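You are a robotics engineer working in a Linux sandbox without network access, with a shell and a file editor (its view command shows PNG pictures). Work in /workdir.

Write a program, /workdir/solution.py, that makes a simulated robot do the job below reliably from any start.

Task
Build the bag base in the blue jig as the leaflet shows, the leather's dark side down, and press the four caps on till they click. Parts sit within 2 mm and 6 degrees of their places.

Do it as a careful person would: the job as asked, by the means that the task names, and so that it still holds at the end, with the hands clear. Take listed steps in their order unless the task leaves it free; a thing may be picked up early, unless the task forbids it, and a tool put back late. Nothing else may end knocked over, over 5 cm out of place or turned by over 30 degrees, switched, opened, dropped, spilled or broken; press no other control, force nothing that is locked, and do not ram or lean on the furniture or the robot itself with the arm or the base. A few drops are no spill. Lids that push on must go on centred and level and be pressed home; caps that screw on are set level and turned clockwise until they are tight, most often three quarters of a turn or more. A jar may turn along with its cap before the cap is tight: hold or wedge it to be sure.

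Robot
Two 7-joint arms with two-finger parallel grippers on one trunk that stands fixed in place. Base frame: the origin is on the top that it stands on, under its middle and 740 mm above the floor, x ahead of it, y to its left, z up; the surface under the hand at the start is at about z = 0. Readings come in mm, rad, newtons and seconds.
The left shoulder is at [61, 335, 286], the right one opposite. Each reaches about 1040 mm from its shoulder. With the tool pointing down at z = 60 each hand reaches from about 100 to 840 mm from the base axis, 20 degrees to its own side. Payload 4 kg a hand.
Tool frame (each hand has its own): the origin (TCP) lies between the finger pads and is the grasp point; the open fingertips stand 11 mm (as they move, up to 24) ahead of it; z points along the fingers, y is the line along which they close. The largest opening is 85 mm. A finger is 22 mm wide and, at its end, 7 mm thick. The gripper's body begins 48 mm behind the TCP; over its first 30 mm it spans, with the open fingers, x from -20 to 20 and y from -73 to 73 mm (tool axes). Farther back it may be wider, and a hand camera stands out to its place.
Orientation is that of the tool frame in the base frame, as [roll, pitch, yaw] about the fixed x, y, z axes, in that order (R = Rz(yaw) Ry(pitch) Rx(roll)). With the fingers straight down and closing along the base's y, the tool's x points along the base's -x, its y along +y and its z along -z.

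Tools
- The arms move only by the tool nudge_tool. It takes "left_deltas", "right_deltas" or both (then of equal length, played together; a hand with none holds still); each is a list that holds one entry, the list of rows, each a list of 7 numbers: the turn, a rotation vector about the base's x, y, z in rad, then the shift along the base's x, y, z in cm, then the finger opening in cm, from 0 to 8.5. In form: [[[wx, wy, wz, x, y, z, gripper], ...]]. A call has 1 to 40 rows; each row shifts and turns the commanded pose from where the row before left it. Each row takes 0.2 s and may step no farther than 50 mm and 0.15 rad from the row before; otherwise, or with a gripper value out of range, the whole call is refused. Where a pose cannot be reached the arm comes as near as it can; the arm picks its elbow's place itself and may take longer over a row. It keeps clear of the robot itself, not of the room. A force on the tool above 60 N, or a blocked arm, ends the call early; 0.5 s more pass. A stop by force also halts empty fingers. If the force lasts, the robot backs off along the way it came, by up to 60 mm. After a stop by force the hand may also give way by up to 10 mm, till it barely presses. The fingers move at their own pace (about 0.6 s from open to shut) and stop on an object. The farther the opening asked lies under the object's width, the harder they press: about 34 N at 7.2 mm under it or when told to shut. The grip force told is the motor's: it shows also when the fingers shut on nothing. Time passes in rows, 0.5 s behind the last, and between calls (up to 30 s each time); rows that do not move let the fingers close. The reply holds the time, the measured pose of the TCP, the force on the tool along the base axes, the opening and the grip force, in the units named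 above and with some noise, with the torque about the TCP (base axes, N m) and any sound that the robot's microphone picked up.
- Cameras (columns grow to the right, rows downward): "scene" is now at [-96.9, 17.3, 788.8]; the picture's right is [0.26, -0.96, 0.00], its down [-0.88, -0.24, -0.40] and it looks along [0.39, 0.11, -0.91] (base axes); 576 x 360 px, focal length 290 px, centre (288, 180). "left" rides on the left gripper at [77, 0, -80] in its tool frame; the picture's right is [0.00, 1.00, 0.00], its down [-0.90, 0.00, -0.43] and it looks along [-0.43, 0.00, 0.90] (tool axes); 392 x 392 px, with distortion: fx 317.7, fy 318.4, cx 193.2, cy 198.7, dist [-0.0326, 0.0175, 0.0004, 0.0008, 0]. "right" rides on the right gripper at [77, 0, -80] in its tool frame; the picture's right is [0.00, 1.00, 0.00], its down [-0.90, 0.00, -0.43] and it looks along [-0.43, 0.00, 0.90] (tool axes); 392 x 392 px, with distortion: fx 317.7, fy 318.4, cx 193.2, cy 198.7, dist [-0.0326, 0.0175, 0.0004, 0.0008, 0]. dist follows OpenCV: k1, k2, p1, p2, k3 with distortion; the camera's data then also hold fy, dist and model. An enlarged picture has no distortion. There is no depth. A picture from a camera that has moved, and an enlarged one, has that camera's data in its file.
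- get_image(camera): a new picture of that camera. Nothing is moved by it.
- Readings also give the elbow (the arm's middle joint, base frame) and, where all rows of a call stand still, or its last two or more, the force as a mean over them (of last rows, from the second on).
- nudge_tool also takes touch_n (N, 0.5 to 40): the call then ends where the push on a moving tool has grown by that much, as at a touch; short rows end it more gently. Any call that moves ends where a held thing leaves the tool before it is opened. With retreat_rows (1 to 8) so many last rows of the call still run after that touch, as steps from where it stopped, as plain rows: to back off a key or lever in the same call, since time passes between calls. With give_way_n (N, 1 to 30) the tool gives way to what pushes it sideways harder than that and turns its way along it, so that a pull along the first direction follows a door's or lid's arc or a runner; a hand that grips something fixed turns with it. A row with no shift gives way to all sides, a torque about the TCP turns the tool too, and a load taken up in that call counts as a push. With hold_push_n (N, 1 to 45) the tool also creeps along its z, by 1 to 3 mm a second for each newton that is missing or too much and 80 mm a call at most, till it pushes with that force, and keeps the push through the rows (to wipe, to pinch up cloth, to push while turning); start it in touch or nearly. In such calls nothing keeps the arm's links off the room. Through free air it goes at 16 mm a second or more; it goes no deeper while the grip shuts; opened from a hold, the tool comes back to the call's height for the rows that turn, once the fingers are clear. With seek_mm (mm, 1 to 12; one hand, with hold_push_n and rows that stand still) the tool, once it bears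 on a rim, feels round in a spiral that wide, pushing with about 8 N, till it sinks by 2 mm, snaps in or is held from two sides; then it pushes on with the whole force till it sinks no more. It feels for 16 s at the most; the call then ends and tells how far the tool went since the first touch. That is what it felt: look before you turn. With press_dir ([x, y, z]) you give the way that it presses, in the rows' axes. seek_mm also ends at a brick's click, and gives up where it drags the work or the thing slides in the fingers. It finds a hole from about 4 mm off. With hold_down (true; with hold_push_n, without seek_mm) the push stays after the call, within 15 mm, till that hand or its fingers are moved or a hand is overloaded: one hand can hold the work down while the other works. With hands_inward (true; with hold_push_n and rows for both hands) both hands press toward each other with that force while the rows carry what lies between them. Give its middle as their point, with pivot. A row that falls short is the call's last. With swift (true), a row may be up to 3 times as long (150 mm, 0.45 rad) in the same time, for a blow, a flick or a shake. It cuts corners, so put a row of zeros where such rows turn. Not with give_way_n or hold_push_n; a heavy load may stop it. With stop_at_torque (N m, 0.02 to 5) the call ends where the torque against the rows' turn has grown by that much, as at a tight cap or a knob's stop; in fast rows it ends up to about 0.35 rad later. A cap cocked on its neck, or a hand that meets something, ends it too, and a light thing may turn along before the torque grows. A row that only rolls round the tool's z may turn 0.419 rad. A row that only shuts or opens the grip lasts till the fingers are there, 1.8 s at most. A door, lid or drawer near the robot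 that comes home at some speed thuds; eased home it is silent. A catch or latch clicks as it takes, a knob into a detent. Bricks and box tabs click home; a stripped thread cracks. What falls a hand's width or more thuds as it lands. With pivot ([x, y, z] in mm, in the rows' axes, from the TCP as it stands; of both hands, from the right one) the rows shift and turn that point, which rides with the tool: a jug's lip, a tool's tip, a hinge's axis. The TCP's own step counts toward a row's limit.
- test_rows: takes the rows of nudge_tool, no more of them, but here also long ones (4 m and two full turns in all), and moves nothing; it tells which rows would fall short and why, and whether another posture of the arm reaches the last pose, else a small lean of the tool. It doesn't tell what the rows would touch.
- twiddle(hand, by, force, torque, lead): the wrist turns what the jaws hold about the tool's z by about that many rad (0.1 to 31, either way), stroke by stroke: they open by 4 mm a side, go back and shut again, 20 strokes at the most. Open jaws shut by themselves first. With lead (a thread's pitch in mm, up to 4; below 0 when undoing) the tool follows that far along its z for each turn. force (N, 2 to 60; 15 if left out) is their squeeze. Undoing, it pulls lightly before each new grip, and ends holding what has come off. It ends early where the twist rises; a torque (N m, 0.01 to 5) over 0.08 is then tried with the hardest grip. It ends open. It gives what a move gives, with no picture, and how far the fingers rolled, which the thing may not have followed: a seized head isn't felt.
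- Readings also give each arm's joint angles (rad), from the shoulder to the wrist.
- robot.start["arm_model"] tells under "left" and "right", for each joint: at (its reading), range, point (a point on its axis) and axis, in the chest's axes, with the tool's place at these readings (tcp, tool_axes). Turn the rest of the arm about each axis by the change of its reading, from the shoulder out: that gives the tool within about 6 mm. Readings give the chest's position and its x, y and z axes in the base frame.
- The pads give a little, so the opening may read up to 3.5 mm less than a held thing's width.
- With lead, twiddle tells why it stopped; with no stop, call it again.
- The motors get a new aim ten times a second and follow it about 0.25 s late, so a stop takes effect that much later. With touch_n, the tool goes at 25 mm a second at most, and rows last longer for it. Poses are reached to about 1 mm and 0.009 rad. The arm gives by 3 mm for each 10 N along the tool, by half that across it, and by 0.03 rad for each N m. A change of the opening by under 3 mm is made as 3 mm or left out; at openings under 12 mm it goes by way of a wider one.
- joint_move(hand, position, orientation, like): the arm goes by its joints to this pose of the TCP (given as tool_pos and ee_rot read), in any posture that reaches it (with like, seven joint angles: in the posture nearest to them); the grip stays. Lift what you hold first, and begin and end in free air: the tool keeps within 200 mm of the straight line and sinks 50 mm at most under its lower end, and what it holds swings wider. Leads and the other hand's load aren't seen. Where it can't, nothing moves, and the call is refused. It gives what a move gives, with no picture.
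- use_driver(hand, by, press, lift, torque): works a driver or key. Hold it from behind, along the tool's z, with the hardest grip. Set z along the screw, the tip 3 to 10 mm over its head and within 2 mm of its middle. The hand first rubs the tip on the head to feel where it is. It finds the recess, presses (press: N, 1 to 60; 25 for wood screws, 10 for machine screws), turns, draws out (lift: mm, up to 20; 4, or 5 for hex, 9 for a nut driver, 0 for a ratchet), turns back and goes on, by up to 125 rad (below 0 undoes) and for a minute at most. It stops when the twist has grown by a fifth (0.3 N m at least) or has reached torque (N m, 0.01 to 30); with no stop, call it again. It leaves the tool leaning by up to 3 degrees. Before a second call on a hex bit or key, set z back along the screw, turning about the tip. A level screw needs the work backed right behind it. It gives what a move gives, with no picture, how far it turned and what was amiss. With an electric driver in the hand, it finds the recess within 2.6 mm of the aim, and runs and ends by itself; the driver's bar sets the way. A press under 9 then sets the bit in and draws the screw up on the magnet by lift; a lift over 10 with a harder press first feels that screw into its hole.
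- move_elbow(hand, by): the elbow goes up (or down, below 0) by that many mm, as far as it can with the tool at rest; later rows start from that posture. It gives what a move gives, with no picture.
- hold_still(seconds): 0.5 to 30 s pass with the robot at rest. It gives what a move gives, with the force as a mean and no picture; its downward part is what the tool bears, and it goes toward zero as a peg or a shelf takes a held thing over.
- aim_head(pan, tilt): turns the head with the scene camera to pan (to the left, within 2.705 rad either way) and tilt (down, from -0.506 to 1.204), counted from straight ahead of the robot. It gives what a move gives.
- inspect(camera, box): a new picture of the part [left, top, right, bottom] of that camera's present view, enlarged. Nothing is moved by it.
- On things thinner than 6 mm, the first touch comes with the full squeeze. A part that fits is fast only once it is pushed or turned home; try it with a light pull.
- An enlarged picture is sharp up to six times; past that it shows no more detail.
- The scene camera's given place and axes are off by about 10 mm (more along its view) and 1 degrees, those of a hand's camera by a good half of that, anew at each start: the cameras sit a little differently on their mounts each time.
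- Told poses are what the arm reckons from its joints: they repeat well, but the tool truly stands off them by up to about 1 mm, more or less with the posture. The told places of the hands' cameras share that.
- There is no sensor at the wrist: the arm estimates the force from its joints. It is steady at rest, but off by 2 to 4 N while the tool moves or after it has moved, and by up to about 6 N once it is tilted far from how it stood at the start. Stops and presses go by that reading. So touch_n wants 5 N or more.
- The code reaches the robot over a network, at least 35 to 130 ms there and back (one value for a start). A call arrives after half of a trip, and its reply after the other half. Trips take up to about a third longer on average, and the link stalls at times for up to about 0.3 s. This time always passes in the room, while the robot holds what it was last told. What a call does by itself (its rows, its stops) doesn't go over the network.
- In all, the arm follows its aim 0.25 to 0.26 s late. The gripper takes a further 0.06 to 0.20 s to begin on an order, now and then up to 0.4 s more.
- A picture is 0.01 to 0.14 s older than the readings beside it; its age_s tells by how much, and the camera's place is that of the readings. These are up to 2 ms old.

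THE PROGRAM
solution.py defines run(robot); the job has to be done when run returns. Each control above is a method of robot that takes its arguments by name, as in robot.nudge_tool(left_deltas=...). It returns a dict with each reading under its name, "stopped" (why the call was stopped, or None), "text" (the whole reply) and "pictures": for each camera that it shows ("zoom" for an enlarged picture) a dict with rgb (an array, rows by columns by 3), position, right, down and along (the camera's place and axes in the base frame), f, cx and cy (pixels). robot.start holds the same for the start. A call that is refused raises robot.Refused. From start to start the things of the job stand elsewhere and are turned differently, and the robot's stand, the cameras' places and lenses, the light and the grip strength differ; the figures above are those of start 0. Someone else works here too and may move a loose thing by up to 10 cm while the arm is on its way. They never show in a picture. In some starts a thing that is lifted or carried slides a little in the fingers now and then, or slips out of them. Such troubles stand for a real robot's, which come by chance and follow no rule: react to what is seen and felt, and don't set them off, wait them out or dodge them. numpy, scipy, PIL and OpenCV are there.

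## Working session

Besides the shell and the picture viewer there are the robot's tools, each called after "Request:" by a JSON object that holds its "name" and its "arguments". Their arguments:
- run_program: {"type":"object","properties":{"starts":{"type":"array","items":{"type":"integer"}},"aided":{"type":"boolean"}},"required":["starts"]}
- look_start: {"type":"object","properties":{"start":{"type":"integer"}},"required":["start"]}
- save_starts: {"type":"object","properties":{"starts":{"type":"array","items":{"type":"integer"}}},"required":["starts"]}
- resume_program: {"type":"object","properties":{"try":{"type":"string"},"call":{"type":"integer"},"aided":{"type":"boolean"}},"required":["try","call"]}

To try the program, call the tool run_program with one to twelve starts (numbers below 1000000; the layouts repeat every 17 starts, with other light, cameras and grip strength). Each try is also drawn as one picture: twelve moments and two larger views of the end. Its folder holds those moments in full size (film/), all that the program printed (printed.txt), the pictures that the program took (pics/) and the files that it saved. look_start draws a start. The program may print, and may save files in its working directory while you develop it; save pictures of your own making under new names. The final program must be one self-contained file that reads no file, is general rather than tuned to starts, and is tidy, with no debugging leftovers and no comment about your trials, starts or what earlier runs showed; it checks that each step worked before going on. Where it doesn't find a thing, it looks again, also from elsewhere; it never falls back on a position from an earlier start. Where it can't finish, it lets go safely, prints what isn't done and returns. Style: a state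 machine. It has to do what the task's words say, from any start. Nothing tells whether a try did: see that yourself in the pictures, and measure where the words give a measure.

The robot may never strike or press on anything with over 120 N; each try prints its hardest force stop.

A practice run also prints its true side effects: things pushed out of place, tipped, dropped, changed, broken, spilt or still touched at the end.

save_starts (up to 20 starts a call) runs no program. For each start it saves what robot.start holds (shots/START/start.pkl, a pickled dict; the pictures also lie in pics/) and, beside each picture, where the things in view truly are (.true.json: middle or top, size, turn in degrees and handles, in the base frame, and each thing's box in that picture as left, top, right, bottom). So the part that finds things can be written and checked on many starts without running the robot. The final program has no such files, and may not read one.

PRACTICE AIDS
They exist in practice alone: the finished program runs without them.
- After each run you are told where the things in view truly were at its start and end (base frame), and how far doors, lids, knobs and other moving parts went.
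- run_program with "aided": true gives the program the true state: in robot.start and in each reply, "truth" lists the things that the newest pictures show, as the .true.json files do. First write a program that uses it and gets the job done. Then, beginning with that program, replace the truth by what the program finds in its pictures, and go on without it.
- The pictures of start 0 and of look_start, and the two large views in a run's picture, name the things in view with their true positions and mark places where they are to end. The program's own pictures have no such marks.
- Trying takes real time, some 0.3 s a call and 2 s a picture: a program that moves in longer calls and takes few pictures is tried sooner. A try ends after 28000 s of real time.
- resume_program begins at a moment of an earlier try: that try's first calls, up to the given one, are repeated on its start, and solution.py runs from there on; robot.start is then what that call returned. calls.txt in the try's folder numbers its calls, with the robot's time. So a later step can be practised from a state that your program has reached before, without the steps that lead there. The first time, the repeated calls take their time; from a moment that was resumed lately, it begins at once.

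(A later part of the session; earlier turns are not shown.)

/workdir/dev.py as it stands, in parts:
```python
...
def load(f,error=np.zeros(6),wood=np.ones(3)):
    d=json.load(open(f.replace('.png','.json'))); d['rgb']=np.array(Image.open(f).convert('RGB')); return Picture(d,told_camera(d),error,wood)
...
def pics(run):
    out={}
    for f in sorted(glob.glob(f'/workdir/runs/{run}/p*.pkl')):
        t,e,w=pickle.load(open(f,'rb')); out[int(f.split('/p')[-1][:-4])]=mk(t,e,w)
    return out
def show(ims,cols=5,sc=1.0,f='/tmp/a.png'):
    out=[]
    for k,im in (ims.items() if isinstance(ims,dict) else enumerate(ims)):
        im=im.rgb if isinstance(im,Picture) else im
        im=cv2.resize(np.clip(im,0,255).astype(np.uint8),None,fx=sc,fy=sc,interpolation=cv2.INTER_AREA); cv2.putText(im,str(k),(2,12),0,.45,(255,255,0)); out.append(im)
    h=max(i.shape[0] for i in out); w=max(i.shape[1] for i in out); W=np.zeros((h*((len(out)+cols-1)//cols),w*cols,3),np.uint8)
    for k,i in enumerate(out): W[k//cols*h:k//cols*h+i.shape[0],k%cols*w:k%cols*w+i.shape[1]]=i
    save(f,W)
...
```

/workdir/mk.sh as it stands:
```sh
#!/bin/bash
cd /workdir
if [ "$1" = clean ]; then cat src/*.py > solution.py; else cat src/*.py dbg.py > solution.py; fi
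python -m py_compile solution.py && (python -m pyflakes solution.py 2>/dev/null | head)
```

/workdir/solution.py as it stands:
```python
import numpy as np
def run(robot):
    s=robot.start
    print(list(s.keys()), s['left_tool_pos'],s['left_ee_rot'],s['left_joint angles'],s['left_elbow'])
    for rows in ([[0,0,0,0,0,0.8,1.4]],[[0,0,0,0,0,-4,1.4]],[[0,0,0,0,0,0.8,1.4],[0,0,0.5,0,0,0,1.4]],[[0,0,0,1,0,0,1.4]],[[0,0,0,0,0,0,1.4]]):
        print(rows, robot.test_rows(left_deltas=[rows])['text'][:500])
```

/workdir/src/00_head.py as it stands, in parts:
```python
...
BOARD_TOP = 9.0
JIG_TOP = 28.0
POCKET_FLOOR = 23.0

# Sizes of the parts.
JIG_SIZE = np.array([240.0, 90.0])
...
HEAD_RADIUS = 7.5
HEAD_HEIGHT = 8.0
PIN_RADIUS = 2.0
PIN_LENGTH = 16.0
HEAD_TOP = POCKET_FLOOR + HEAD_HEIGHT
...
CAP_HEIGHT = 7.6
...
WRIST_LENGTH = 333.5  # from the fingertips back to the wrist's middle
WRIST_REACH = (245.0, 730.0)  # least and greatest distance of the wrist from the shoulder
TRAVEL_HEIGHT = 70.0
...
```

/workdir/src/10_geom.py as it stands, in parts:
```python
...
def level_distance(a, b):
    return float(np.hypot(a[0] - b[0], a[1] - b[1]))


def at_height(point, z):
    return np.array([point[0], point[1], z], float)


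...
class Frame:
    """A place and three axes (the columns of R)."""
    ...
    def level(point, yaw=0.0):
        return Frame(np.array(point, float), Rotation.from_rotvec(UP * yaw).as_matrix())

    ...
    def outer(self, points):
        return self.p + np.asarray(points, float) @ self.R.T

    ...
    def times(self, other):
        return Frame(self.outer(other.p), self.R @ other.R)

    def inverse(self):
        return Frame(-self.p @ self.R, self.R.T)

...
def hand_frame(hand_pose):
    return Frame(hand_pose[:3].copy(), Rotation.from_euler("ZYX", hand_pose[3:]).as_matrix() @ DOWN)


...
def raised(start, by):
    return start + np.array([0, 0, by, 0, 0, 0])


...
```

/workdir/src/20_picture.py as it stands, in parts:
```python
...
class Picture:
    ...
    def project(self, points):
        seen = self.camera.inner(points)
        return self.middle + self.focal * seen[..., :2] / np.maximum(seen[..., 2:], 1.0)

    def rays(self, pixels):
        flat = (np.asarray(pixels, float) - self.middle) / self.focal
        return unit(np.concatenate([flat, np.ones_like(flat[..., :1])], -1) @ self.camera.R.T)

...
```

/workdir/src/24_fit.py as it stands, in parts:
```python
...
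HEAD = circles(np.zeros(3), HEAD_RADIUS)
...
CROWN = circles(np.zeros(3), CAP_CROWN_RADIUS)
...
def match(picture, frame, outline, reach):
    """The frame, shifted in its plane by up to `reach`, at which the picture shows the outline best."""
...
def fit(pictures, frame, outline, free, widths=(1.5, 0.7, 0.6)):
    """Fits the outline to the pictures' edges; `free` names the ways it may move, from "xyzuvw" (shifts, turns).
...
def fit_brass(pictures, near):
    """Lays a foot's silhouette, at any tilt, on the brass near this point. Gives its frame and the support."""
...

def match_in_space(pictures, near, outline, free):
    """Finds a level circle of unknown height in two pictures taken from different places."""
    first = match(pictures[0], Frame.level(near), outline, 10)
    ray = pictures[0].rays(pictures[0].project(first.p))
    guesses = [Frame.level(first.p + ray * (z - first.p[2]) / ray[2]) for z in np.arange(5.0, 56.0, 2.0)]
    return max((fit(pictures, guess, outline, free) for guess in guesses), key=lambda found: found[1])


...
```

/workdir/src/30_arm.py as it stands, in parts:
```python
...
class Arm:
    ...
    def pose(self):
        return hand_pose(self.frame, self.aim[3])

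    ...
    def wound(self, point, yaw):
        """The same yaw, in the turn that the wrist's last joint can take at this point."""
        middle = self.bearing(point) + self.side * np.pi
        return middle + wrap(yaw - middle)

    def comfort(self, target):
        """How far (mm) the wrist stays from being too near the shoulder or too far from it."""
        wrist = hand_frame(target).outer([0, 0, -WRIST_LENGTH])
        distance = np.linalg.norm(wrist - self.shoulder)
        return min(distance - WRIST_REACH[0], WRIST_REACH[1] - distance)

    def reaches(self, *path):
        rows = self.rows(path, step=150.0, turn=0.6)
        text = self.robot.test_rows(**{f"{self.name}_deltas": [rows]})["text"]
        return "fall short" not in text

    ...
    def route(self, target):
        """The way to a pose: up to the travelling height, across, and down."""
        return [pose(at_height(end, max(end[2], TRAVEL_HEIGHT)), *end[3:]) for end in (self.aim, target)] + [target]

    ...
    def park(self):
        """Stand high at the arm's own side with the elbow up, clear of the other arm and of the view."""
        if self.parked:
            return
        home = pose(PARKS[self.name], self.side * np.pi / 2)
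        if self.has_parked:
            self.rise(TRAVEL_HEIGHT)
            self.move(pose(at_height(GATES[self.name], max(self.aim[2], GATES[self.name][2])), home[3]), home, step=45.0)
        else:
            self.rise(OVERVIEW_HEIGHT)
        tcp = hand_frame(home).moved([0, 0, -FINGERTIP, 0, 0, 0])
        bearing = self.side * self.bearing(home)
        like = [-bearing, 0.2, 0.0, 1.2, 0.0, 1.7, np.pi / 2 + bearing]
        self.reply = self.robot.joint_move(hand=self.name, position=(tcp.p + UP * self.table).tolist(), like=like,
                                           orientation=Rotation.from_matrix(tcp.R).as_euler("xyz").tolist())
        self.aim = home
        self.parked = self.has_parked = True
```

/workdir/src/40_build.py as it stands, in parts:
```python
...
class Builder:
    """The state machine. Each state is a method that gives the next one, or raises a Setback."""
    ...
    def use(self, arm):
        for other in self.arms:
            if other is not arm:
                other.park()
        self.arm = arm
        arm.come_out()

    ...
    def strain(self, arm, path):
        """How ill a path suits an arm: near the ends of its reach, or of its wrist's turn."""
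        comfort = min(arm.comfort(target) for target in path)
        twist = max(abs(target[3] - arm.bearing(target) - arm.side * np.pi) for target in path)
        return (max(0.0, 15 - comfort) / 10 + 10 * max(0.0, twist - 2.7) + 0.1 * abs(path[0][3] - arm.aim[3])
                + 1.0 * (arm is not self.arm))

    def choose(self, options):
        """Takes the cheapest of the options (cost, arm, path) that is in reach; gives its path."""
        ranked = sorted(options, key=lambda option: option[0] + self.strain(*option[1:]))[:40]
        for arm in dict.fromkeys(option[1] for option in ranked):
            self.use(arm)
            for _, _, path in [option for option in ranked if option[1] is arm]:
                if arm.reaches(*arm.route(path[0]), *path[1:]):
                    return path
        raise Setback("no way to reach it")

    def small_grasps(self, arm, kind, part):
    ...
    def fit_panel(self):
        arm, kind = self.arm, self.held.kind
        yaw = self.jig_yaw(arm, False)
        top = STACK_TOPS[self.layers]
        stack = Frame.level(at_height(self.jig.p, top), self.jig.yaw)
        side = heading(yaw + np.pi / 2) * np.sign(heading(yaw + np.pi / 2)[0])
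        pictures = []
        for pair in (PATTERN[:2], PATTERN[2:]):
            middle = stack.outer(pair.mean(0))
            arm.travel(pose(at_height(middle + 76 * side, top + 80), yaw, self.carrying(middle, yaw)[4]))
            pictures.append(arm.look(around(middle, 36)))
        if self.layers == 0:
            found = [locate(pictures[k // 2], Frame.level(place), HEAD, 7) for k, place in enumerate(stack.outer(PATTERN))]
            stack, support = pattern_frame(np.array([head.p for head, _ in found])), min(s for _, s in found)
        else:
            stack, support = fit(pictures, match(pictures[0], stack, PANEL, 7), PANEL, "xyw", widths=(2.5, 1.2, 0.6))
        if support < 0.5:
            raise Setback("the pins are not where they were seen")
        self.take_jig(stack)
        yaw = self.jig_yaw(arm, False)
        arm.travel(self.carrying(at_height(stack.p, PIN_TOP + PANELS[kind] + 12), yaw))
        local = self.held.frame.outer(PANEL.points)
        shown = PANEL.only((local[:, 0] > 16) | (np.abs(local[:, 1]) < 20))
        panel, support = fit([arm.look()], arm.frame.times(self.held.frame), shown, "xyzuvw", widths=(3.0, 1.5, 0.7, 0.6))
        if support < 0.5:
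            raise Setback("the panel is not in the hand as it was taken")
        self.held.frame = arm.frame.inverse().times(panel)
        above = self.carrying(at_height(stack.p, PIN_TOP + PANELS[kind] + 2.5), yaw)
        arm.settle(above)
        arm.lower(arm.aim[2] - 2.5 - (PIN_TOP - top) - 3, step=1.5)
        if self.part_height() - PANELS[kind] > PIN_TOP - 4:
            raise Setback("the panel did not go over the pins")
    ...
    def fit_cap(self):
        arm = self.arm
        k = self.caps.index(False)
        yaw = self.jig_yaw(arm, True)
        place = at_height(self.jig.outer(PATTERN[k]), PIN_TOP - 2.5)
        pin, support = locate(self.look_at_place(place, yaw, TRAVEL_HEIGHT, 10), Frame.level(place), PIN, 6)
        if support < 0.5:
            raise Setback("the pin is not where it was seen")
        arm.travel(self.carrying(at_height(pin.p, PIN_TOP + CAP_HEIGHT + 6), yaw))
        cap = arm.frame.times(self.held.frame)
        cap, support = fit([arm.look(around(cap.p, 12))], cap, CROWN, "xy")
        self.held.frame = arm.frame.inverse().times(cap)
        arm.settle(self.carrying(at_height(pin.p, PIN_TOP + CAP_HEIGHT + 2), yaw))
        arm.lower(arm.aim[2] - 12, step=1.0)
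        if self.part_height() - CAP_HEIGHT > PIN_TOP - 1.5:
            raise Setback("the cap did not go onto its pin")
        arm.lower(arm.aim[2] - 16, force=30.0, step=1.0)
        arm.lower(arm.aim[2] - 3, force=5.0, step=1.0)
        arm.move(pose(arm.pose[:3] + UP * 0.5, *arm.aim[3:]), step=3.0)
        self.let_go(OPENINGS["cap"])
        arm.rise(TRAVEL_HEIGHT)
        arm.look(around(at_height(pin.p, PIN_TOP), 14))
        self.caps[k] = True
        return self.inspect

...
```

```bash
cd /workdir && sed -i 's/^HEAD_HEIGHT = 8.0/HEAD_HEIGHT = 9.0/; s/^PIN_LENGTH = 16.0/PIN_LENGTH = 15.0/' src/00_head.py && cat > e8.py <<'E'

def run(robot):
    import pickle,re
    b=Builder(robot)
    for arm in b.arms[::-1]: arm.park()
    out=[]
    spots=[(46,-189,12),(127,-279,12),(160,-329,21),(165,-238,21),(70,-68,12),(82,-53,12),(60,-120,12),(105,73,12),(204,-377,21),(100,-230,12),(60,30,12)]
    for arm in b.arms:
        b.use(arm); arm.gap=40
        for s in spots:
            s=np.array(s,float)
            for yaw in np.arange(8)*np.pi/4:
                for lean in (0,0.3,-0.3):
                    g=pose(s,arm.wound(s,yaw),lean)
                    path=[raised(g,48),g]
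                    rows=arm.rows(arm.route(path[0])+path[1:],step=150.,turn=0.6)
                    t=robot.test_rows(**{arm.name+'_deltas':[rows]})['text']
                    out.append((arm.name,s,g,len(rows),t))
    pickle.dump(out,open('reach.pkl','wb'))
E
cat src/*.py e8.py > solution.py
```

```text
(no output)
```

Request:
{"name": "run_program", "arguments": {"starts": [8], "aided": true}}

```text
start 8: the program ran to its end; ended at 94 s after 535 calls; force stops 0; side effects: none; picture: runs/017_start8/film.png
truly, at the start (base frame, mm): brown leather panel middle [348.0, 223.0, 23.0], turned -90.0 degrees; grey stiffener panel middle [172.0, 223.0, 23.0], turned -90.0 degrees; red lining panel middle [260.0, 223.0, 23.0], turned -90.0 degrees; brass bag foot middle [345.0, -199.0, 21.0], turned -140.0 degrees; thread spool middle [635.0, -407.0, 32.0], turned -90.0 degrees; thread spool middle [650.0, -487.0, 32.0], turned -90.0 degrees; thread spool middle [640.0, -567.0, 32.0], turned -90.0 degrees; bag base board middle [260.0, -47.0, 11.0], turned -90.0 degrees; blue base jig middle [220.0, -47.0, 19.0], turned -90.0 degrees; bag base leaflet middle [503.0, 305.0, 133.0], turned -91.0 degrees
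truly, at the end (base frame, mm): brown leather panel middle [348.0, 223.0, 23.0], turned -90.0 degrees; grey stiffener panel middle [172.0, 223.0, 23.0], turned -90.0 degrees; red lining panel middle [260.0, 223.0, 23.0], turned -90.0 degrees; brass bag foot middle [139.0, -37.0, 21.0], turned -151.0 degrees; brass bag foot middle [345.0, -199.0, 21.0], turned -140.0 degrees; silver rivet cap middle [290.0, -237.0, 19.0], turned -90.0 degrees; silver rivet cap middle [290.0, -287.0, 19.0], turned -90.0 degrees; silver rivet cap middle [290.0, -337.0, 19.0], turned -90.0 degrees; silver rivet cap middle [290.0, -387.0, 19.0], turned -90.0 degrees; blue base jig middle [220.0, -47.0, 19.0], turned -90.0 degrees; bag base board middle [260.0, -47.0, 11.0], turned -90.0 degrees; bag base leaflet middle [503.0, 305.0, 133.0], turned -91.0 degrees
```

```bash
cd /workdir && cat > t9.py <<'E'
from dev import *
import re,collections
D=pickle.load(open('runs/017_start8/reach.pkl','rb'))
T=collections.OrderedDict(); why=collections.Counter()
for n,s,g,k,t in D:
    if 'fall short' not in t: c='.'
    else:
        m=re.search(r'\(row \d+: ([^;]*);',t); w=m.group(1) if m else t[:80]; why[w]+=1
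        c='o' if 'other arm' in w else 'm' if 'mast' in w or 'head' in w or 'trunk' in w else 's' if 'itself' in w or 'own' in w else 'j' if 'joint' in w else 'x'
        rows=[int(v) for v in re.search(r'short: rows? ([\d, ]+)',t).group(1).replace(',',' ').split()]
        if k in rows: c=c.upper()
    T.setdefault((tuple(s[:2].astype(int).tolist()),n),[]).append(c)
for k in sorted(T): print(str(k).ljust(24),' '.join(''.join(T[k][i:i+3]) for i in range(0,24,3)))
print(why)
E
python t9.py
```

```text
((46, -189), 'left')     ... ... O.X ..O ... ... .O. .O.
((46, -189), 'right')    JJJ JJJ J.J JjJ JJJ JJJ JJ. JJ.
((60, -120), 'left')     ... ... ... .X. ... ... ... ..X
((60, -120), 'right')    J.. J.J J.J J.J JJ. JJ. JJ. JJX
((60, 30), 'left')       X.X X.X XJX XXX XX. XX. XXJ XXX
((60, 30), 'right')      X.X X.X XXX XXX XX. XX. XXX XXX
((70, -68), 'left')      ..X XXX .X. .X. .X. XXX ..X X.X
((70, -68), 'right')     ..X XXJ .XJ .XJ .X. XJX .JX XJX
((82, -53), 'left')      ..X XXX XX. .X. .X. XXX X.X X.X
((82, -53), 'right')     ..X XXJ XXJ .XJ ... XJX XJX X.X
((100, -230), 'left')    XOX OoO OoO X.X XXX OO. OO. XX.
((100, -230), 'right')   JJJ JJJ JJJ JJJ JJJ JJJ JJJ JJJ
((105, 73), 'left')      ... .JX .J. .J. ... ..J ..J ..J
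((105, 73), 'right')     ... ..X ... ... ... ... ... ...
((127, -279), 'left')    OOO OOX OOO XXX XX. XO. OOX XXX
((127, -279), 'right')   JJJ JJJ JJJ JJJ JJJ JJJ JJJ JJJ
((160, -329), 'left')    OOO O.O XXO XXJ XO. XO. XOX OJX
((160, -329), 'right')   JJJ JJJ JJJ JJJ JJJ JJJ JJJ JJJ
((165, -238), 'left')    ..O X.X ... ... .O. .O. .o. ...
((165, -238), 'right')   JJJ J.J JJJ JJJ JJJ JJ. JJJ JJJ
((204, -377), 'left')    XJX ..O ..J .OJ .OJ .O. .O. .JO
((204, -377), 'right')   J.J JJJ JJJ JJ. JJ. JJJ JJJ J.J
Counter({'joint 4 at its end (1 is at the shoulder)': 169, "the arm would meet the robot's body": 128, 'the arm would meet the other arm': 46, 'joint 4, 7 at its end (1 is at the shoulder)': 7})
```

```bash
cd /workdir && cat > t9.py <<'E'
from dev import *
import re,collections
D=pickle.load(open('runs/017_start8/reach.pkl','rb'))
SH={'left':np.array([61,335,286.]),'right':np.array([61,-335,286.])}
R=[]
for n,s,g,k,t in D:
    c='.'
    if 'fall short' in t:
        w=re.search(r'\(row \d+: ([^;]*);',t).group(1)
        c='O' if 'other arm' in w else 'J' if 'joint' in w else 'X'
    F=hand_frame(g); w=F.outer([0,0,-WRIST_LENGTH])
    own=np.linalg.norm(w-SH[n])
    # spine
    pts=F.outer([[0,0,-h] for h in (100,150,200,250,333)]); side=F.outer([[0,y,-100] for y in(-40,40)]+[[60,0,-110]])
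    P=np.vstack([pts,side])
    o=SH['left' if n=='right' else 'right']
    R.append((c,own,level_distance(w,o),min(level_distance(p,SH['right']) for p in P),min(level_distance(p,(0,0)) for p in P),level_distance(w,(0,0))))
for j,name in enumerate(['own','wrist-other','body-base','body-mast','wrist-mast'],1):
    print(name)
    for c in '.JOX':
        v=np.array([r[j] for r in R if r[0]==c]); print('  ',c,len(v),np.percentile(v,[0,3,10,30,50,70,90,100]).round())
E
python t9.py
```

```text
own
   . 178 [235. 246. 272. 359. 438. 507. 613. 729.]
   J 176 [ 47.  61.  89. 127. 161. 190. 225. 825.]
   O 46 [470. 513. 566. 607. 642. 675. 754. 825.]
   X 128 [250. 273. 289. 336. 382. 462. 631. 729.]
wrist-other
   . 178 [104. 142. 147. 194. 245. 339. 417. 810.]
   J 176 [180. 245. 460. 524. 582. 636. 721. 823.]
   O 46 [  6.   9.  42.  78.  96. 112. 179. 207.]
   X 128 [ 14.  64.  99. 218. 304. 346. 389. 440.]
body-base
   . 178 [ 82.  98. 107. 136. 189. 247. 372. 438.]
   J 176 [  6.  37.  48.  75. 101. 125. 187. 438.]
   O 46 [  6.   9.  37.  51.  63.  83.  97. 125.]
   X 128 [  8.  47.  59. 214. 252. 297. 338. 395.]
body-mast
   . 178 [ 36.  48.  70.  88. 106. 156. 316. 448.]
   J 176 [ 56.  66. 100. 175. 241. 289. 382. 448.]
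   O 46 [165. 172. 200. 234. 270. 319. 362. 407.]
   X 128 [  2.  17.  22.  38.  56.  68. 277. 394.]
wrist-mast
   . 178 [ 35.  64.  98. 128. 175. 201. 356. 524.]
   J 176 [122. 134. 155. 223. 290. 350. 429. 524.]
   O 46 [165. 204. 247. 289. 328. 366. 437. 517.]
   X 128 [  2.  17.  41.  67.  98. 142. 311. 429.]
```

```bash
cd /workdir && grep -n "== fit_foot\|== grasp" runs/015_start0/log.txt | cut -c1-40 | tr '\n' ' '; python - <<'E'
from dev import *
P=pics('015_start0')
print(list(P))
ks=[k for k in P if 160<k<220]
show({k:P[k] for k in ks},cols=5,sc=0.55)
print(P[ks[0]].rgb.shape)
E
```

```text
84:[76] == grasp left 98.2 [False, False 90:[85] == fit_foot left 108.3 [False, F 109:[106] == grasp left 132.5 [np.True_, 114:[118] == fit_foot left 145.6 [np.Tru 133:[139] == grasp left 169.2 [np.True_, 139:[148] == fit_foot left 179.2 [np.Tru 158:[170] == grasp left 202.1 [np.True_, 164:[179] == fit_foot left 212.6 [np.Tru 183:[200] == grasp left 236.3 [np.True_, [7, 8, 9, 10, 11, 12, 16, 22, 25, 28, 31, 34, 37, 39, 46, 52, 55, 58, 61, 64, 67, 69, 73, 76, 84, 88, 91, 99, 103, 106, 117, 121, 124, 132, 136, 139, 147, 151, 154, 163, 167, 170, 178, 182, 185, 196, 200, 208, 212, 215, 218, 232, 239, 240, 241, 242, 243, 244, 248, 255, 256, 257, 258, 259, 260, 264, 271, 272, 273, 274, 275, 276, 280]
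(392, 392, 3)
```

View /tmp/a.png

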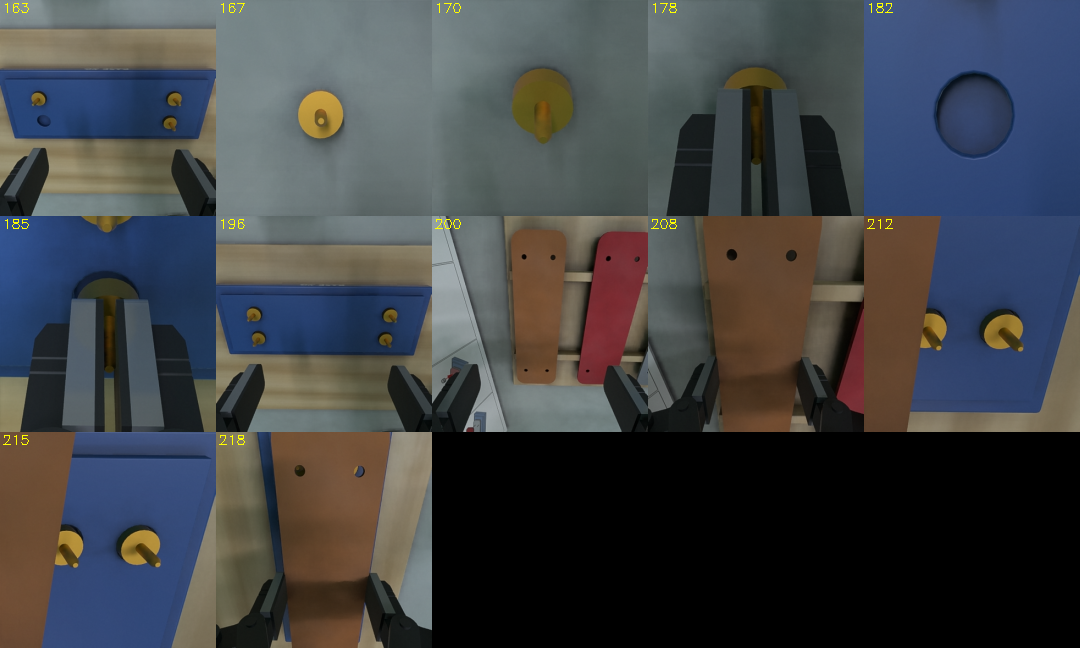

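```bash
cd /workdir && python - <<'E'
import re
def sub(f,a,b,n=1):
    s=open(f).read(); assert s.count(a)>=1,(f,a); open(f,'w').write(s.replace(a,b) if n==0 else s.replace(a,b,n))
f='src/24_fit.py'
s=open(f).read()
i=s.index('def match_in_space')
s=s[:i]+'''def match_in_space(pictures, near, outline, heights):
    """Finds a level circle in two pictures taken from different places; it is likely at one of these heights."""
    first = match(pictures[0], Frame.level(near), outline, 10)
    ray = pictures[0].rays(pictures[0].project(first.p))

    def guess(z):
        return Frame.level(first.p + ray * (z - first.p[2]) / ray[2])

    frame, support = max((fit(pictures, guess(z), outline, "xyz") for z in np.arange(5.0, 58.0, 2.0)),
                         key=lambda found: found[1])
    likely = min(heights, key=lambda z: abs(z - frame.p[2]))
    return fit(pictures, guess(likely), outline, "xy") if abs(likely - frame.p[2]) < 2 else (frame, support)


def measure_foot(pictures, near):
    """A foot's frame (on its axis, where the pin leaves the head), or None."""
    rough, share = fit_brass(pictures, near)
    if rough is None:
        return None
    if rough.tilt < 0.2:
        frame, support = match_in_space(pictures, rough.p, HEAD, SURFACES + HEAD_HEIGHT)
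        if support > 0.6:
            return frame
    return rough if share > 0.6 else None


def measure_cap(pictures, near):
    """A cap's frame (in the middle of its crown), or None."""
    frame, support = match_in_space(pictures, near, CROWN, SURFACES[:2] + CAP_HEIGHT)
    return frame if support > 0.55 else None


'''
open(f,'w').write(s)
sub('src/00_head.py','POCKET_FLOOR = 23.0\n','POCKET_FLOOR = 23.0\nSURFACES = np.array([0.0, BOARD_TOP, POCKET_FLOOR, JIG_TOP])\n')
sub('src/00_head.py','WRIST_REACH = (245.0, 730.0)','WRIST_REACH = (235.0, 730.0)')
sub('src/30_arm.py','''        """How far (mm) the wrist stays from being too near the shoulder or too far from it."""
        wrist = hand_frame(target).outer([0, 0, -WRIST_LENGTH])
        distance = np.linalg.norm(wrist - self.shoulder)
        return min(distance - WRIST_REACH[0], WRIST_REACH[1] - distance)
''','''        """How far (mm) the arm stays from the ends of its reach, and the hand from the robot's own posts."""
        spine = hand_frame(target).outer(HAND_SPINE)
        distance = np.linalg.norm(spine[-1] - self.shoulder)
        posts = (((0, 0), 75.0), (self.shoulder[:2], 115.0), (self.shoulder[:2] * [1, -1], 130.0))
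        room = min(np.linalg.norm(spine[:, :2] - post, axis=1).min() - radius for post, radius in posts)
        return min(distance - WRIST_REACH[0], WRIST_REACH[1] - distance, room)
''')
sub('src/00_head.py','WRIST_REACH =','HAND_SPINE = np.array([[60, 0, -110], [0, 40, -100], [0, -40, -100], [0, 0, -200], [0, 0, -WRIST_LENGTH]])\nWRIST_REACH =')
f='src/40_build.py'
sub(f,'''        ranked = sorted(options, key=lambda option: option[0] + self.strain(*option[1:]))[:40]
        for arm in dict.fromkeys(option[1] for option in ranked):
            self.use(arm)
            for _, _, path in [option for option in ranked if option[1] is arm]:
                if arm.reaches(*arm.route(path[0]), *path[1:]):
                    return path
''','''        ranked = sorted(options, key=lambda option: option[0] + self.strain(*option[1:]))
        for batch in (ranked[:15], ranked[15:90]):
            for arm in dict.fromkeys(option[1] for option in batch):
                self.use(arm)
                for _, _, path in [option for option in batch if option[1] is arm]:
                    if arm.reaches(*arm.route(path[0]), *path[1:]):
                        return path
''')
sub(f,'middle + 76 * side','middle + 86 * side')
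sub(f,'''shown, "xyzuvw", widths=(3.0, 1.5, 0.7, 0.6))''','''shown, "xzv", widths=(3.0, 1.5, 0.7, 0.6))
        print("held panel", self.held.frame.inverse().times(arm.frame.inverse().times(panel)).p, support)''')
sub(f,'''        self.held.frame = arm.frame.inverse().times(cap)
''','''        print("held cap", self.held.frame.inverse().times(arm.frame.inverse().times(cap)).p, support)
        self.held.frame = arm.frame.inverse().times(cap)
''')
sub('src/30_arm.py','''        return [pose(at_height(end''','''        if level_distance(self.aim, target) < 20 and abs(target[3] - self.aim[3]) < 0.6 and self.aim[2] > 55:
            return [pose(at_height(target, max(self.aim[2], target[2])), *target[3:]), target]
        return [pose(at_height(end''')
E
./mk.sh
```

```text
(no output)
```

Request:
{"name": "run_program", "arguments": {"starts": [0,2], "aided": true}}

```text
start 0: the program ran to its end; ended at 551 s after 453 calls; force stops 0; side effects: bb cap3 is still touched; picture: runs/018_start0/film.png
truly, at the start (base frame, mm): brown leather panel middle [348.0, 323.0, 23.0], turned -90.0 degrees; grey stiffener panel middle [172.0, 323.0, 23.0], turned -90.0 degrees; red lining panel middle [260.0, 323.0, 23.0], turned -90.0 degrees; thread spool middle [635.0, -307.0, 32.0], turned -90.0 degrees; thread spool middle [650.0, -387.0, 32.0], turned -90.0 degrees; bag base leaflet middle [524.0, 367.0, 133.0], turned -83.0 degrees; bag base board middle [260.0, 53.0, 11.0], turned -90.0 degrees; thread spool middle [640.0, -467.0, 32.0], turned -90.0 degrees; blue base jig middle [220.0, 53.0, 19.0], turned -90.0 degrees
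truly, at the end (base frame, mm): brown leather panel middle [219.0, 52.0, 34.0], turned -90.0 degrees; grey stiffener panel middle [220.0, 52.0, 37.0], turned -90.0 degrees; red lining panel middle [219.0, 52.0, 40.0], turned -90.0 degrees; brass bag foot middle [235.0, -23.0, 35.0], turned 8.0 degrees; brass bag foot middle [205.0, -22.0, 35.0], turned -140.0 degrees; silver rivet cap middle [252.0, -28.0, 72.0], turned -60.0 degrees; blue base jig middle [220.0, 53.0, 19.0], turned -90.0 degrees; bag base board middle [260.0, 53.0, 11.0], turned -90.0 degrees; bag base leaflet middle [524.0, 367.0, 133.0], turned -83.0 degrees
Setback while at 'fit_foot': the foot did not go into its pocket
held panel [-0.07  0.   -0.09] 0.8761904761904762
held panel [-0.21  0.    0.56] 0.9186991869918699
held panel [-0.02  0.    0.22] 0.9809523809523809
held cap [ 0.34  0.03 -0.4 ] 0.75
Setback while at 'inspect': the panel does not lie flat on the stack
held cap [ 0.76 -0.03 -0.4 ] 0.875
Setback while at 'fit_cap': the cap did not go onto its pin
held cap [ 0.18  0.05 -0.3 ] 0.875
Setback while at 'fit_cap': the pin is not where it was seen

start 2: the program ran to its end; ended at 521 s after 419 calls; force stops 0; side effects: none; picture: runs/018_start2/film.png
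truly, at the start (base frame, mm): brown leather panel middle [348.0, 273.0, 23.0], turned -90.0 degrees; grey stiffener panel middle [172.0, 273.0, 23.0], turned -90.0 degrees; red lining panel middle [260.0, 273.0, 23.0], turned -90.0 degrees; brass bag foot middle [165.0, -238.0, 21.0], turned 81.0 degrees; brass bag foot middle [373.0, -256.0, 21.0], turned -48.0 degrees; silver rivet cap middle [290.0, -337.0, 19.0], turned -90.0 degrees; bag base leaflet middle [572.0, 265.0, 133.0], turned -91.0 degrees; thread spool middle [635.0, -357.0, 32.0], turned -90.0 degrees; thread spool middle [650.0, -437.0, 32.0], turned -90.0 degrees; bag base board middle [260.0, 3.0, 11.0], turned -90.0 degrees; thread spool middle [640.0, -517.0, 32.0], turned -90.0 degrees; blue base jig middle [220.0, 3.0, 19.0], turned -90.0 degrees
truly, at the end (base frame, mm): brown leather panel middle [221.0, 4.0, 34.0], turned -90.0 degrees; grey stiffener panel middle [221.0, 4.0, 37.0], turned -90.0 degrees; red lining panel middle [220.0, 4.0, 40.0], turned -90.0 degrees; brass bag foot middle [205.0, -72.0, 35.0], turned -131.0 degrees; brass bag foot middle [235.0, -72.0, 35.0], turned -50.0 degrees; brass bag foot middle [205.0, 78.0, 35.0], turned 29.0 degrees; brass bag foot middle [235.0, 78.0, 35.0], turned -46.0 degrees; blue base jig middle [220.0, 3.0, 19.0], turned -90.0 degrees; bag base board middle [260.0, 3.0, 11.0], turned -90.0 degrees; bag base leaflet middle [572.0, 265.0, 133.0], turned -91.0 degrees
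Setback while at 'fit_foot': the left arm was stopped: stopped in row 1 (left hand): the held thing left the tool; the commanded pose is now the measured one
Setback while at 'fit_foot': the left arm was stopped: stopped in row 9 (left hand): the held thing left the tool; the commanded pose is now the measured one
held panel [ 0.02 -0.   -3.3 ] 0.6239316239316239
held panel [ 0.15  0.   -1.36] 0.635593220338983
held panel [ 0.14 -0.   -0.18] 0.696078431372549
Setback while at 'inspect': the panel does not lie flat on the stack
Setback while at 'inspect': the panel does not lie flat on the stack
```

```bash
cd /workdir && cat > lv.sh <<'E'
#!/bin/bash
# lv.sh run from_call to_call
awk -v a=$2 -v b=${3:-99999} '{n=substr($1,2)+0} n>=a&&n<=b' runs/$1/log.txt | grep -v "choose\|fit_brass\|match_in\|pattern_frame\|find_slab" | sed 's/np\.//g;s/False_\?/F/g;s/True_\?/T/g;s/  */ /g;s/ yaw 0.00 tilt 0.0//;s/\[[TF], [TF], [TF], [TF]\]//g' | cut -c1-${W:-150}
E
chmod +x lv.sh; grep -n "== fit_cap\|!!" runs/018_start0/log.txt | cut -c1-80; ./lv.sh 018_start0 340 | head -80
```

```text
94:[95] !! Setback the foot did not go into its pocket
273:[338] == fit_cap right 413.0 [np.True_, np.True_, np.True_, np.True_] 3 [Fal
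289:[360] !! Setback the panel does not lie flat on the stack
309:[394] == fit_cap right 478.4 [np.True_, np.True_, np.True_, np.True_] 3 [Tru
315:[406] !! Setback the cap did not go onto its pin
321:[414] == fit_cap right 502.5 [np.True_, np.True_, np.True_, np.True_] 3 [Tru
347:[450] == fit_cap right 546.4 [np.True_, np.True_, np.True_, np.True_] 3 [Tru
349:[453] !! Setback the pin is not where it was seen
[341] locate -> (F([204.9 127.83 44.5 ]), 0.62)
[344] truth cap(203,127,57 y-90 t0)
[344] fit xy -> (F([203.64 126.93 60.04] yaw 0.26 tilt 0.1), 0.75)
[349] settle 5 [204.19 127.81 49.96 -0. 0. 0. ] [ 0.04 0.1 0.24 -0.05 -1. 4.19]
[350] lower 37.42 T [204.53 128.09 43.9 -0. 0. 0. ] [1.1, -0.6, 0.9] 14.9
[351] HEARD heard: snap ["right joints allow a turn about the tool's z of", 'heard', 'stopped in row 16 (right hand)']
[351] lower 27.90 T [204.75 128.01 41.7 -0.01 -0. 0. ] [0.9, 0.5, 0.5] 14.9
[352] lower 38.70 T [204.63 127.94 41.7 -0.01 0.01 0.01] [0.8, 0.4, 0.0] 14.9
[354] grip (24.0,) 23.9 0.1
[357] truth lining(220,52,40 y-90 t0) cap(206,128,47 y-91 t0)
[357] == inspect right 437.6  3  
[360] truth foot(235,127,35 y145 t0)
[360] locate xyw -> (F([220.33 52.21 42. ] yaw 89.71 tilt 0.0), 0.58)
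[360] fit xyzuvw -> (F([218.5 52.48 42.57] yaw 89.55 tilt 5.1), 0.62)
[360] !! Setback the panel does not lie flat on the stack
[360] == recover right 441.0  3  
[362] grip (85.0,) 85.2 0.1
[362] == survey right 443.5  3  
[372] {'leather': [], 'stiffener': [], 'lining': [], 'foot': [], 'cap': [[295.0, -138.0], [297.0, -289.0], [296.0, -238.0], [267.0, 168.0], [269.0, -6
[372] == inspect right 450.4  3  
[376] locate xyw -> (F([220.44 52.3 42. ] yaw 89.63 tilt 0.0), 0.62)
[376] fit xyzuvw -> (F([220.32 52.34 42.29] yaw 89.61 tilt 0.2), 0.55)
[376] == seek right 460.4  3  
[383] measure_cap -> F([ 290.16 -137.04 22.32])
[383] == grasp right 467.7  3  
[389] settle 4 [ 290.16 -137.04 25.92 0. 0. 0. ] [ 0.09 -0.44 0.38 -0.41 -2. -3.59]
[390] lower 17.04 F [ 289.95 -137.59 16. -0. -0. -0. ] [0.6, 1.0, 1.0] 23.6
[391] grip (0.0,) 14.9 33.6
[393] truth cap(290,-137,20 y-90 t1)
[394] == fit_cap right 478.4  3  F([-0.32 0. -6.12] yaw 180.00 tilt 179.8)
[397] locate -> (F([235.02 127.43 44.5 ]), 0.72)
[400] truth cap(233,126,58 y-91 t0)
[400] fit xy -> (F([234.93 126.29 59.92] yaw -0.61 tilt 0.3), 0.88)
[405] settle 5 [233.95 127.45 50.88 -0.01 -0. -0. ] [ 0.15 0.04 0.42 -1.8 6. 7.19]
[406] lower 39.88 T [234. 127.59 47.8 -0.01 0. 0. ] [1.7, 0.0, -0.4] 14.9
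[406] !! Setback the cap did not go onto its pin
[406] == recover right 492.8  3  F([-1.08 -0.03 -5.72] yaw 180.00 tilt 179.8)
[408] == find_jig right 495.1  3  F([-1.08 -0.03 -5.72] yaw 180.00 tilt 179.8)
[411] truth cap(287,91,177 y180 t0)
[414] truth cap(177,91,176 y180 t0)
[414] == fit_cap right 502.5  3  F([-1.08 -0.03 -5.72] yaw 180.00 tilt 179.8)
[417] locate -> (F([235.64 127.48 44.5 ]), 0.72)
[420] truth cap(233,127,59 y-90 t0)
[420] fit xy -> (F([234.4 126.75 60.82] yaw -0.02 tilt 0.1), 0.88)
[422] settle 2 [234.39 127.45 51.18 0. -0. -0. ] [-0.04 0.24 0.22 0.39 0. 5.19]
[423] lower 39.06 T [234.75 127.79 44.1 0. -0. 0. ] [0.4, -0.3, -0.5] 14.9
[424] HEARD heard: snap ["right joints allow a turn about the tool's z of", 'heard']
[424] lower 28.10 F [235.62 128.51 41.9 0. -0.01 0. ] [0.0, -7.6, 26.7] 14.9
[425] lower 25.10 T [235.02 128.01 41.8 0. -0.01 0. ] [1.1, 0.8, 0.1] 14.9
[427] grip (24.0,) 23.9 0.2
[430] truth leather(219,52,34 y-90 t0) lining(219,52,40 y-90 t0) cap(234,127,47 y-90 t0)
[430] == inspect right 524.8  3  
[433] truth foot(235,-23,35 y8 t0) cap(205,127,47 y-91 t0)
[433] locate xyw -> (F([219.75 51.55 42. ] yaw 90.00 tilt 0.0), 0.63)
[433] fit xyzuvw -> (F([219.42 51.3 42.27] yaw 90.34 tilt 0.8), 0.73)
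[433] == seek right 528.0  3  
[440] measure_cap -> F([ 290.24 -287.09 22.46])
[440] == grasp right 536.4  3  
[445] settle 3 [ 290.24 -287.09 27.06 -0.52 0.2 0. ] [-0.34 0.24 0.43 -3.99 2. -3.59]
[446] lower 17.40 F [ 290.2 -286.85 17.69 -0.53 0.2 -0. ] [-0.1, 0.6, -1.7] 23.6
[447] grip (0.0,) 14.9 34.2
[449] truth cap(290,-287,20 y-90 t0)
[450] == fit_cap right 546.4  3  F([ 0.81 0. -4.91] yaw -179.96 tilt 168.4)
[453] locate -> (F([205.08 -22.97 44.5 ]), 0.41)
[453] !! Setback the pin is not where it was seen
```

```bash
cd /workdir && python - <<'E'
from dev import *
P=pics('018_start0')
ks=[k for k in P if 325<k<460 and not 363<k<373]
print(ks)
show({k:P[k] for k in [337,341,344,357,360,383,393,397,400,433,449,453] if k in P},cols=4,sc=0.8)
E
```

```text
[328, 337, 341, 344, 357, 360, 376, 380, 383, 393, 397, 400, 411, 414, 417, 420, 430, 433, 437, 440, 449, 453]
```

View /tmp/a.png

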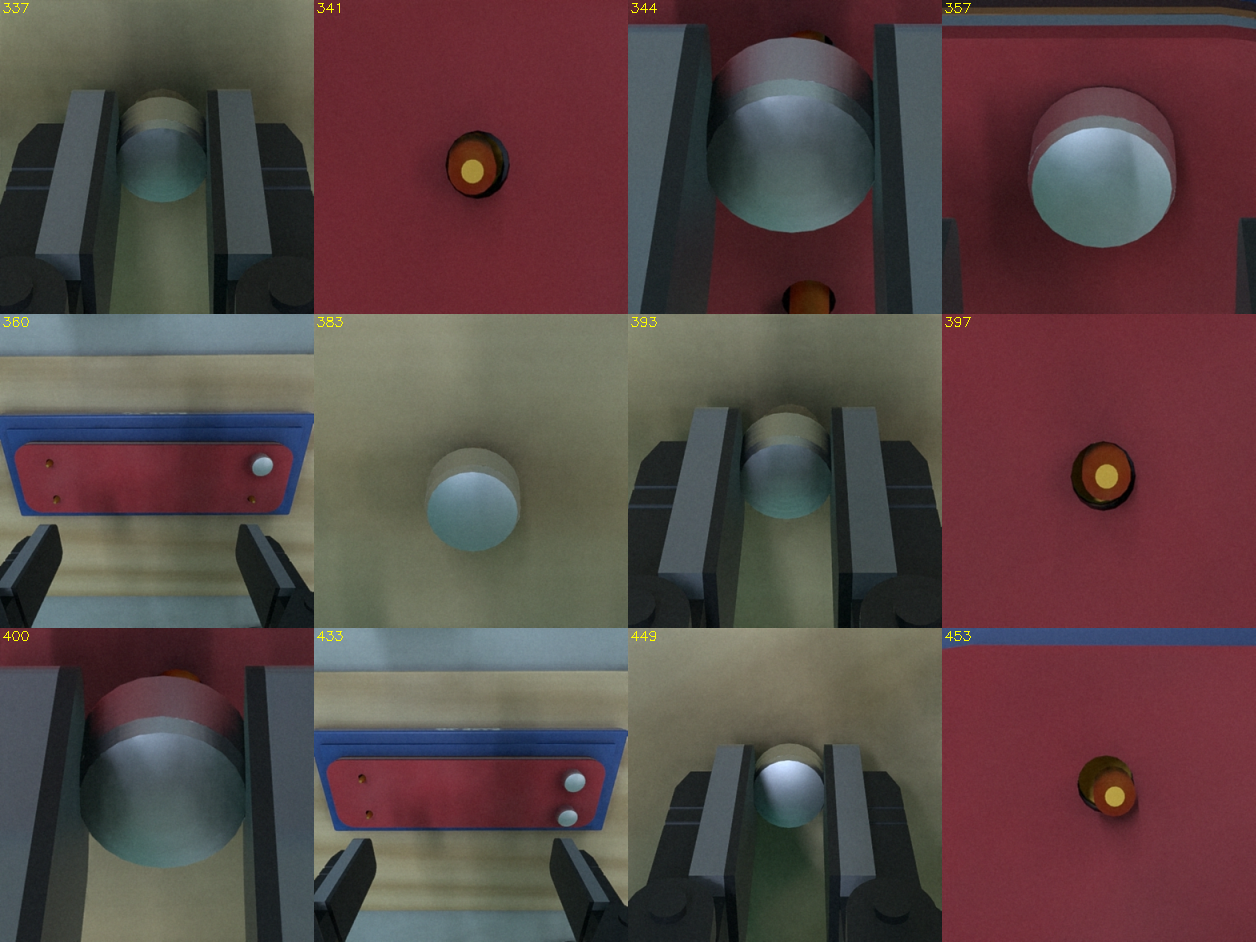

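```bash
cd /workdir && grep -n "== fit_panel\|!!" runs/018_start2/log.txt | cut -c1-60 | tr '\n' ' '; echo; ./lv.sh 018_start2 285 400 | grep -v "grip\|settle\|{" | head -60
```

```text
114:[119] !! Setback the left arm was stopped: stopped in ro 193:[219] !! Setback the left arm was stopped: stopped in ro 260:[307] == fit_panel left 386.1 [np.True_, np.True_, np.Tr 288:[349] == fit_panel right 436.1 [np.True_, np.True_, np.T 313:[382] == fit_panel right 475.1 [np.True_, np.True_, np.T 327:[403] !! Setback the panel does not lie flat on the stac 338:[419] !! Setback the panel does not lie flat on the stac 
[286] == inspect left 364.8  0  
[289] truth foot(235,-72,35 y-50 t0)
[289] locate -> (F([205.68 78.62 32. ]), 0.90)
[289] locate -> (F([235.58 77.65 32. ]), 0.90)
[289] locate -> (F([205.43 -72.31 32. ]), 0.90)
[289] locate -> (F([235.55 -72.16 32. ]), 0.90)
[289] == seek left 367.6  0  
[293] fit xyzw -> (F([348.15 273.02 25.29] yaw 90.01 tilt 0.0), 0.98)
[293] fit xyzuvw -> (F([348.16 273.02 25.29] yaw 90.01 tilt 0.1), 0.98)
[293] == grasp left 372.5  0  
[303] lower 14.49 F [348.14 273.3 14.4 1.57 0. -0. ] [1.4, 0.0, 1.3] 68.0
[307] == fit_panel left 386.1  0  F([ 0.28 0. -10.89] yaw -179.91 tilt 179.8)
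[310] truth leather(306,77,120 y-90 t0)
[313] truth leather(306,-73,116 y-90 t0)
[313] locate -> (F([205.51 78.57 32. ]), 0.90)
[313] locate -> (F([235.42 77.63 32. ]), 0.92)
[313] locate -> (F([205.23 -72. 32. ]), 0.90)
[313] locate -> (F([235.36 -71.84 32. ]), 0.92)
[316] truth leather(220,2,57 y-90 t1)
[316] fit xzv -> (F([219.95 2.62 59.69] yaw 90.01 tilt 0.4), 0.62)
[321] lower 25.06 T [220.69 3. 29.2 1.57 -0. -0. ] [0.2, 0.7, 2.3] 55.9
[323] == inspect left 405.9  0  
[326] truth leather(221,4,34 y-90 t0) foot(235,78,35 y-46 t0)
[326] locate xyw -> (F([220.85 3.43 36. ] yaw 90.23 tilt 0.0), 0.90)
[326] fit xyzuvw -> (F([220.71 3.43 36.29] yaw 90.22 tilt 0.4), 0.90)
[326] == seek left 410.5  1  
[338] fit xyzw -> (F([171.95 273.38 24.71] yaw 89.93 tilt 0.0), 0.95)
[338] fit xyzuvw -> (F([172. 273.33 24.7 ] yaw 89.90 tilt 0.7), 0.97)
[338] == grasp right 424.4  1  
[345] lower 14.80 F [171.69 201.63 14.75 -1.57 0.19 -0. ] [2.2, 1.3, 0.8] 68.0
[349] == fit_panel right 436.1  1  F([72.19 0. 4.13] yaw -179.90 tilt 168.7)
[352] truth stiffener(307,151,125 y-90 t0)
[355] truth stiffener(307,0,125 y-90 t0)
[355] fit xyw -> (F([220.42 4.05 36. ] yaw 90.27 tilt 0.0), 0.77)
[358] truth stiffener(221,5,61 y-90 t0)
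[358] fit xzv -> (F([220.98 4.24 61.01] yaw -90.21 tilt 0.4), 0.64)
[363] lower 26.28 T [220.81 -67.95 31.68 -1.56 0.2 0.01] [1.0, 1.9, 2.2] 55.9
[365] == inspect right 455.6  1  
[368] truth stiffener(221,4,37 y-90 t0) foot(205,78,35 y29 t0)
[368] locate xyw -> (F([220.79 4.14 39. ] yaw 90.02 tilt 0.0), 0.64)
[368] fit xyzuvw -> (F([220.19 4.01 39.48] yaw 90.04 tilt 1.5), 0.80)
[368] == seek right 460.4  2  
[372] fit xyzw -> (F([259.86 273.3 24.56] yaw 89.97 tilt 0.0), 0.97)
[372] fit xyzuvw -> (F([259.85 273.28 24.63] yaw 89.97 tilt 0.1), 0.96)
[372] == grasp right 465.3  2  
[378] lower 15.44 F [260.34 273.3 15.1 -1.57 0. 0. ] [0.9, 1.6, 0.5] 68.4
[381] truth lining(261,273,23 y-90 t0)
[382] == fit_panel right 475.1  2  F([ 0.01 0. -9.63] yaw -179.84 tilt 179.8)
[385] truth lining(306,78,127 y-90 t0)
[388] truth lining(306,-71,126 y-90 t0)
[388] fit xyw -> (F([220.49 4.03 39. ] yaw 90.15 tilt 0.0), 0.85)
[391] truth lining(220,3,60 y-90 t0)
[391] fit xzv -> (F([220.08 3.5 61.15] yaw -89.98 tilt 0.1), 0.70)
[398] lower 29.52 T [220.24 3.73 34.1 -1.57 -0.01 0. ] [1.3, 1.2, 0.6] 55.9
[400] == inspect right 495.1  2  
```

```bash
cd /workdir && ./lv.sh 018_start0 74 125 | grep -v "grip\|{" | head -30; ./lv.sh 018_start2 70 200 | grep "truth\|!!\|==" | head -40
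```

```text
[76] measure_foot -> F([ 337.72 -241.47 18. ])
[76] == grasp left 98.2  0  
[79] settle 1 [ 337.72 -241.47 38. 0.52 0. 0. ] [-0.16 0.34 0.5 -2.01 2. -0.59]
[80] lower 21.00 F [ 337.77 -241.04 21.9 0.52 0. -0. ] [-1.0, -1.1, 0.0] 13.6
[84] == fit_foot left 107.3  0  F([0.11 0. 4. ] yaw -180.00 tilt 179.9)
[87] locate_circle -> (F([205.23 127.55 28. ]), 0.83)
[90] truth foot(206,128,44 y-175 t0)
[94] settle 4 [205.35 127.55 44. -0. 0. -0. ] [-0.07 0.29 0. -0.18 3. 2.19]
[95] lower 31.46 T [205.88 127.04 38.9 -0. 0.01 0. ] [-1.5, -1.3, 1.0] 4.0
[95] !! Setback the foot did not go into its pocket
[95] == recover left 120.8  0  F([0.11 0. 4. ] yaw -180.00 tilt 179.9)
[97] == find_jig left 123.3  0  F([0.11 0. 4. ] yaw -180.00 tilt 179.9)
[100] truth foot(287,12,176 y-84 t0)
[103] truth foot(178,12,176 y-84 t0)
[103] == fit_foot left 130.5  0  F([0.11 0. 4. ] yaw -180.00 tilt 179.9)
[106] locate_circle -> (F([204.94 127.43 28. ]), 0.90)
[109] truth foot(205,127,44 y-173 t0)
[114] settle 5 [205.06 127.43 44. 0. 0. -0. ] [-0.21 -0.17 -0.4 0.39 0. -5. ]
[115] lower 31.68 T [205.15 127.17 35.9 0. 0. -0.01] [-0.4, 0.2, 0.9] 4.0
[117] == inspect left 147.3  0  
[120] truth foot(205,127,35 y-173 t0)
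[120] locate -> (F([205.17 126.98 32. ]), 0.90)
[120] locate -> (F([235.01 127.24 28. ]), 1.00)
[120] locate -> (F([204.68 -22.57 28. ]), 1.00)
[120] locate -> (F([234.63 -22.64 28. ]), 1.00)
[120] == seek left 150.2  0  
[76] == grasp left 107.4  0  
[86] == fit_foot left 118.1  0  F([0.19 0. 3.3 ] yaw 180.00 tilt 180.0)
[92] truth foot(205,79,44 y29 t0)
[99] == inspect left 134.0  0  
[102] truth foot(206,78,35 y29 t0)
[102] == seek left 136.8  0  
[109] == grasp left 144.7  0  
[117] truth foot(373,-256,21 y-47 t0)
[118] == fit_foot left 154.2  0  F([-0.32 0. 3.4 ] yaw -180.00 tilt 179.9)
[119] !! Setback the left arm was stopped: stopped in row 1 (left hand): the held thing left the tool; the commanded pose is now the measured one
[119] == recover left 155.0  0  F([-0.32 0. 3.4 ] yaw -180.00 tilt 179.9)
[122] == survey left 158.9  0  
[126] truth foot(373,-256,21 y-45 t0)
[132] == inspect left 165.2  0  
[136] == seek left 177.8  0  
[143] == grasp left 185.5  0  
[153] == fit_foot left 196.8  0  F([-0.21 0. 3. ] yaw -180.00 tilt 179.6)
[156] truth foot(306,77,70 y-45 t0)
[159] truth foot(235,78,43 y-45 t0)
[164] == inspect left 210.4  0  
[167] truth foot(235,77,35 y-46 t0)
[167] == seek left 213.3  0  
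[174] == grasp left 221.4  0  
[183] truth foot(165,-238,22 y80 t0)
[184] == fit_foot left 235.4  0  F([1.01 0. 4.58] yaw -179.98 tilt 168.4)
[190] truth foot(206,-72,44 y-131 t0)
[198] == inspect left 255.7  0  
```

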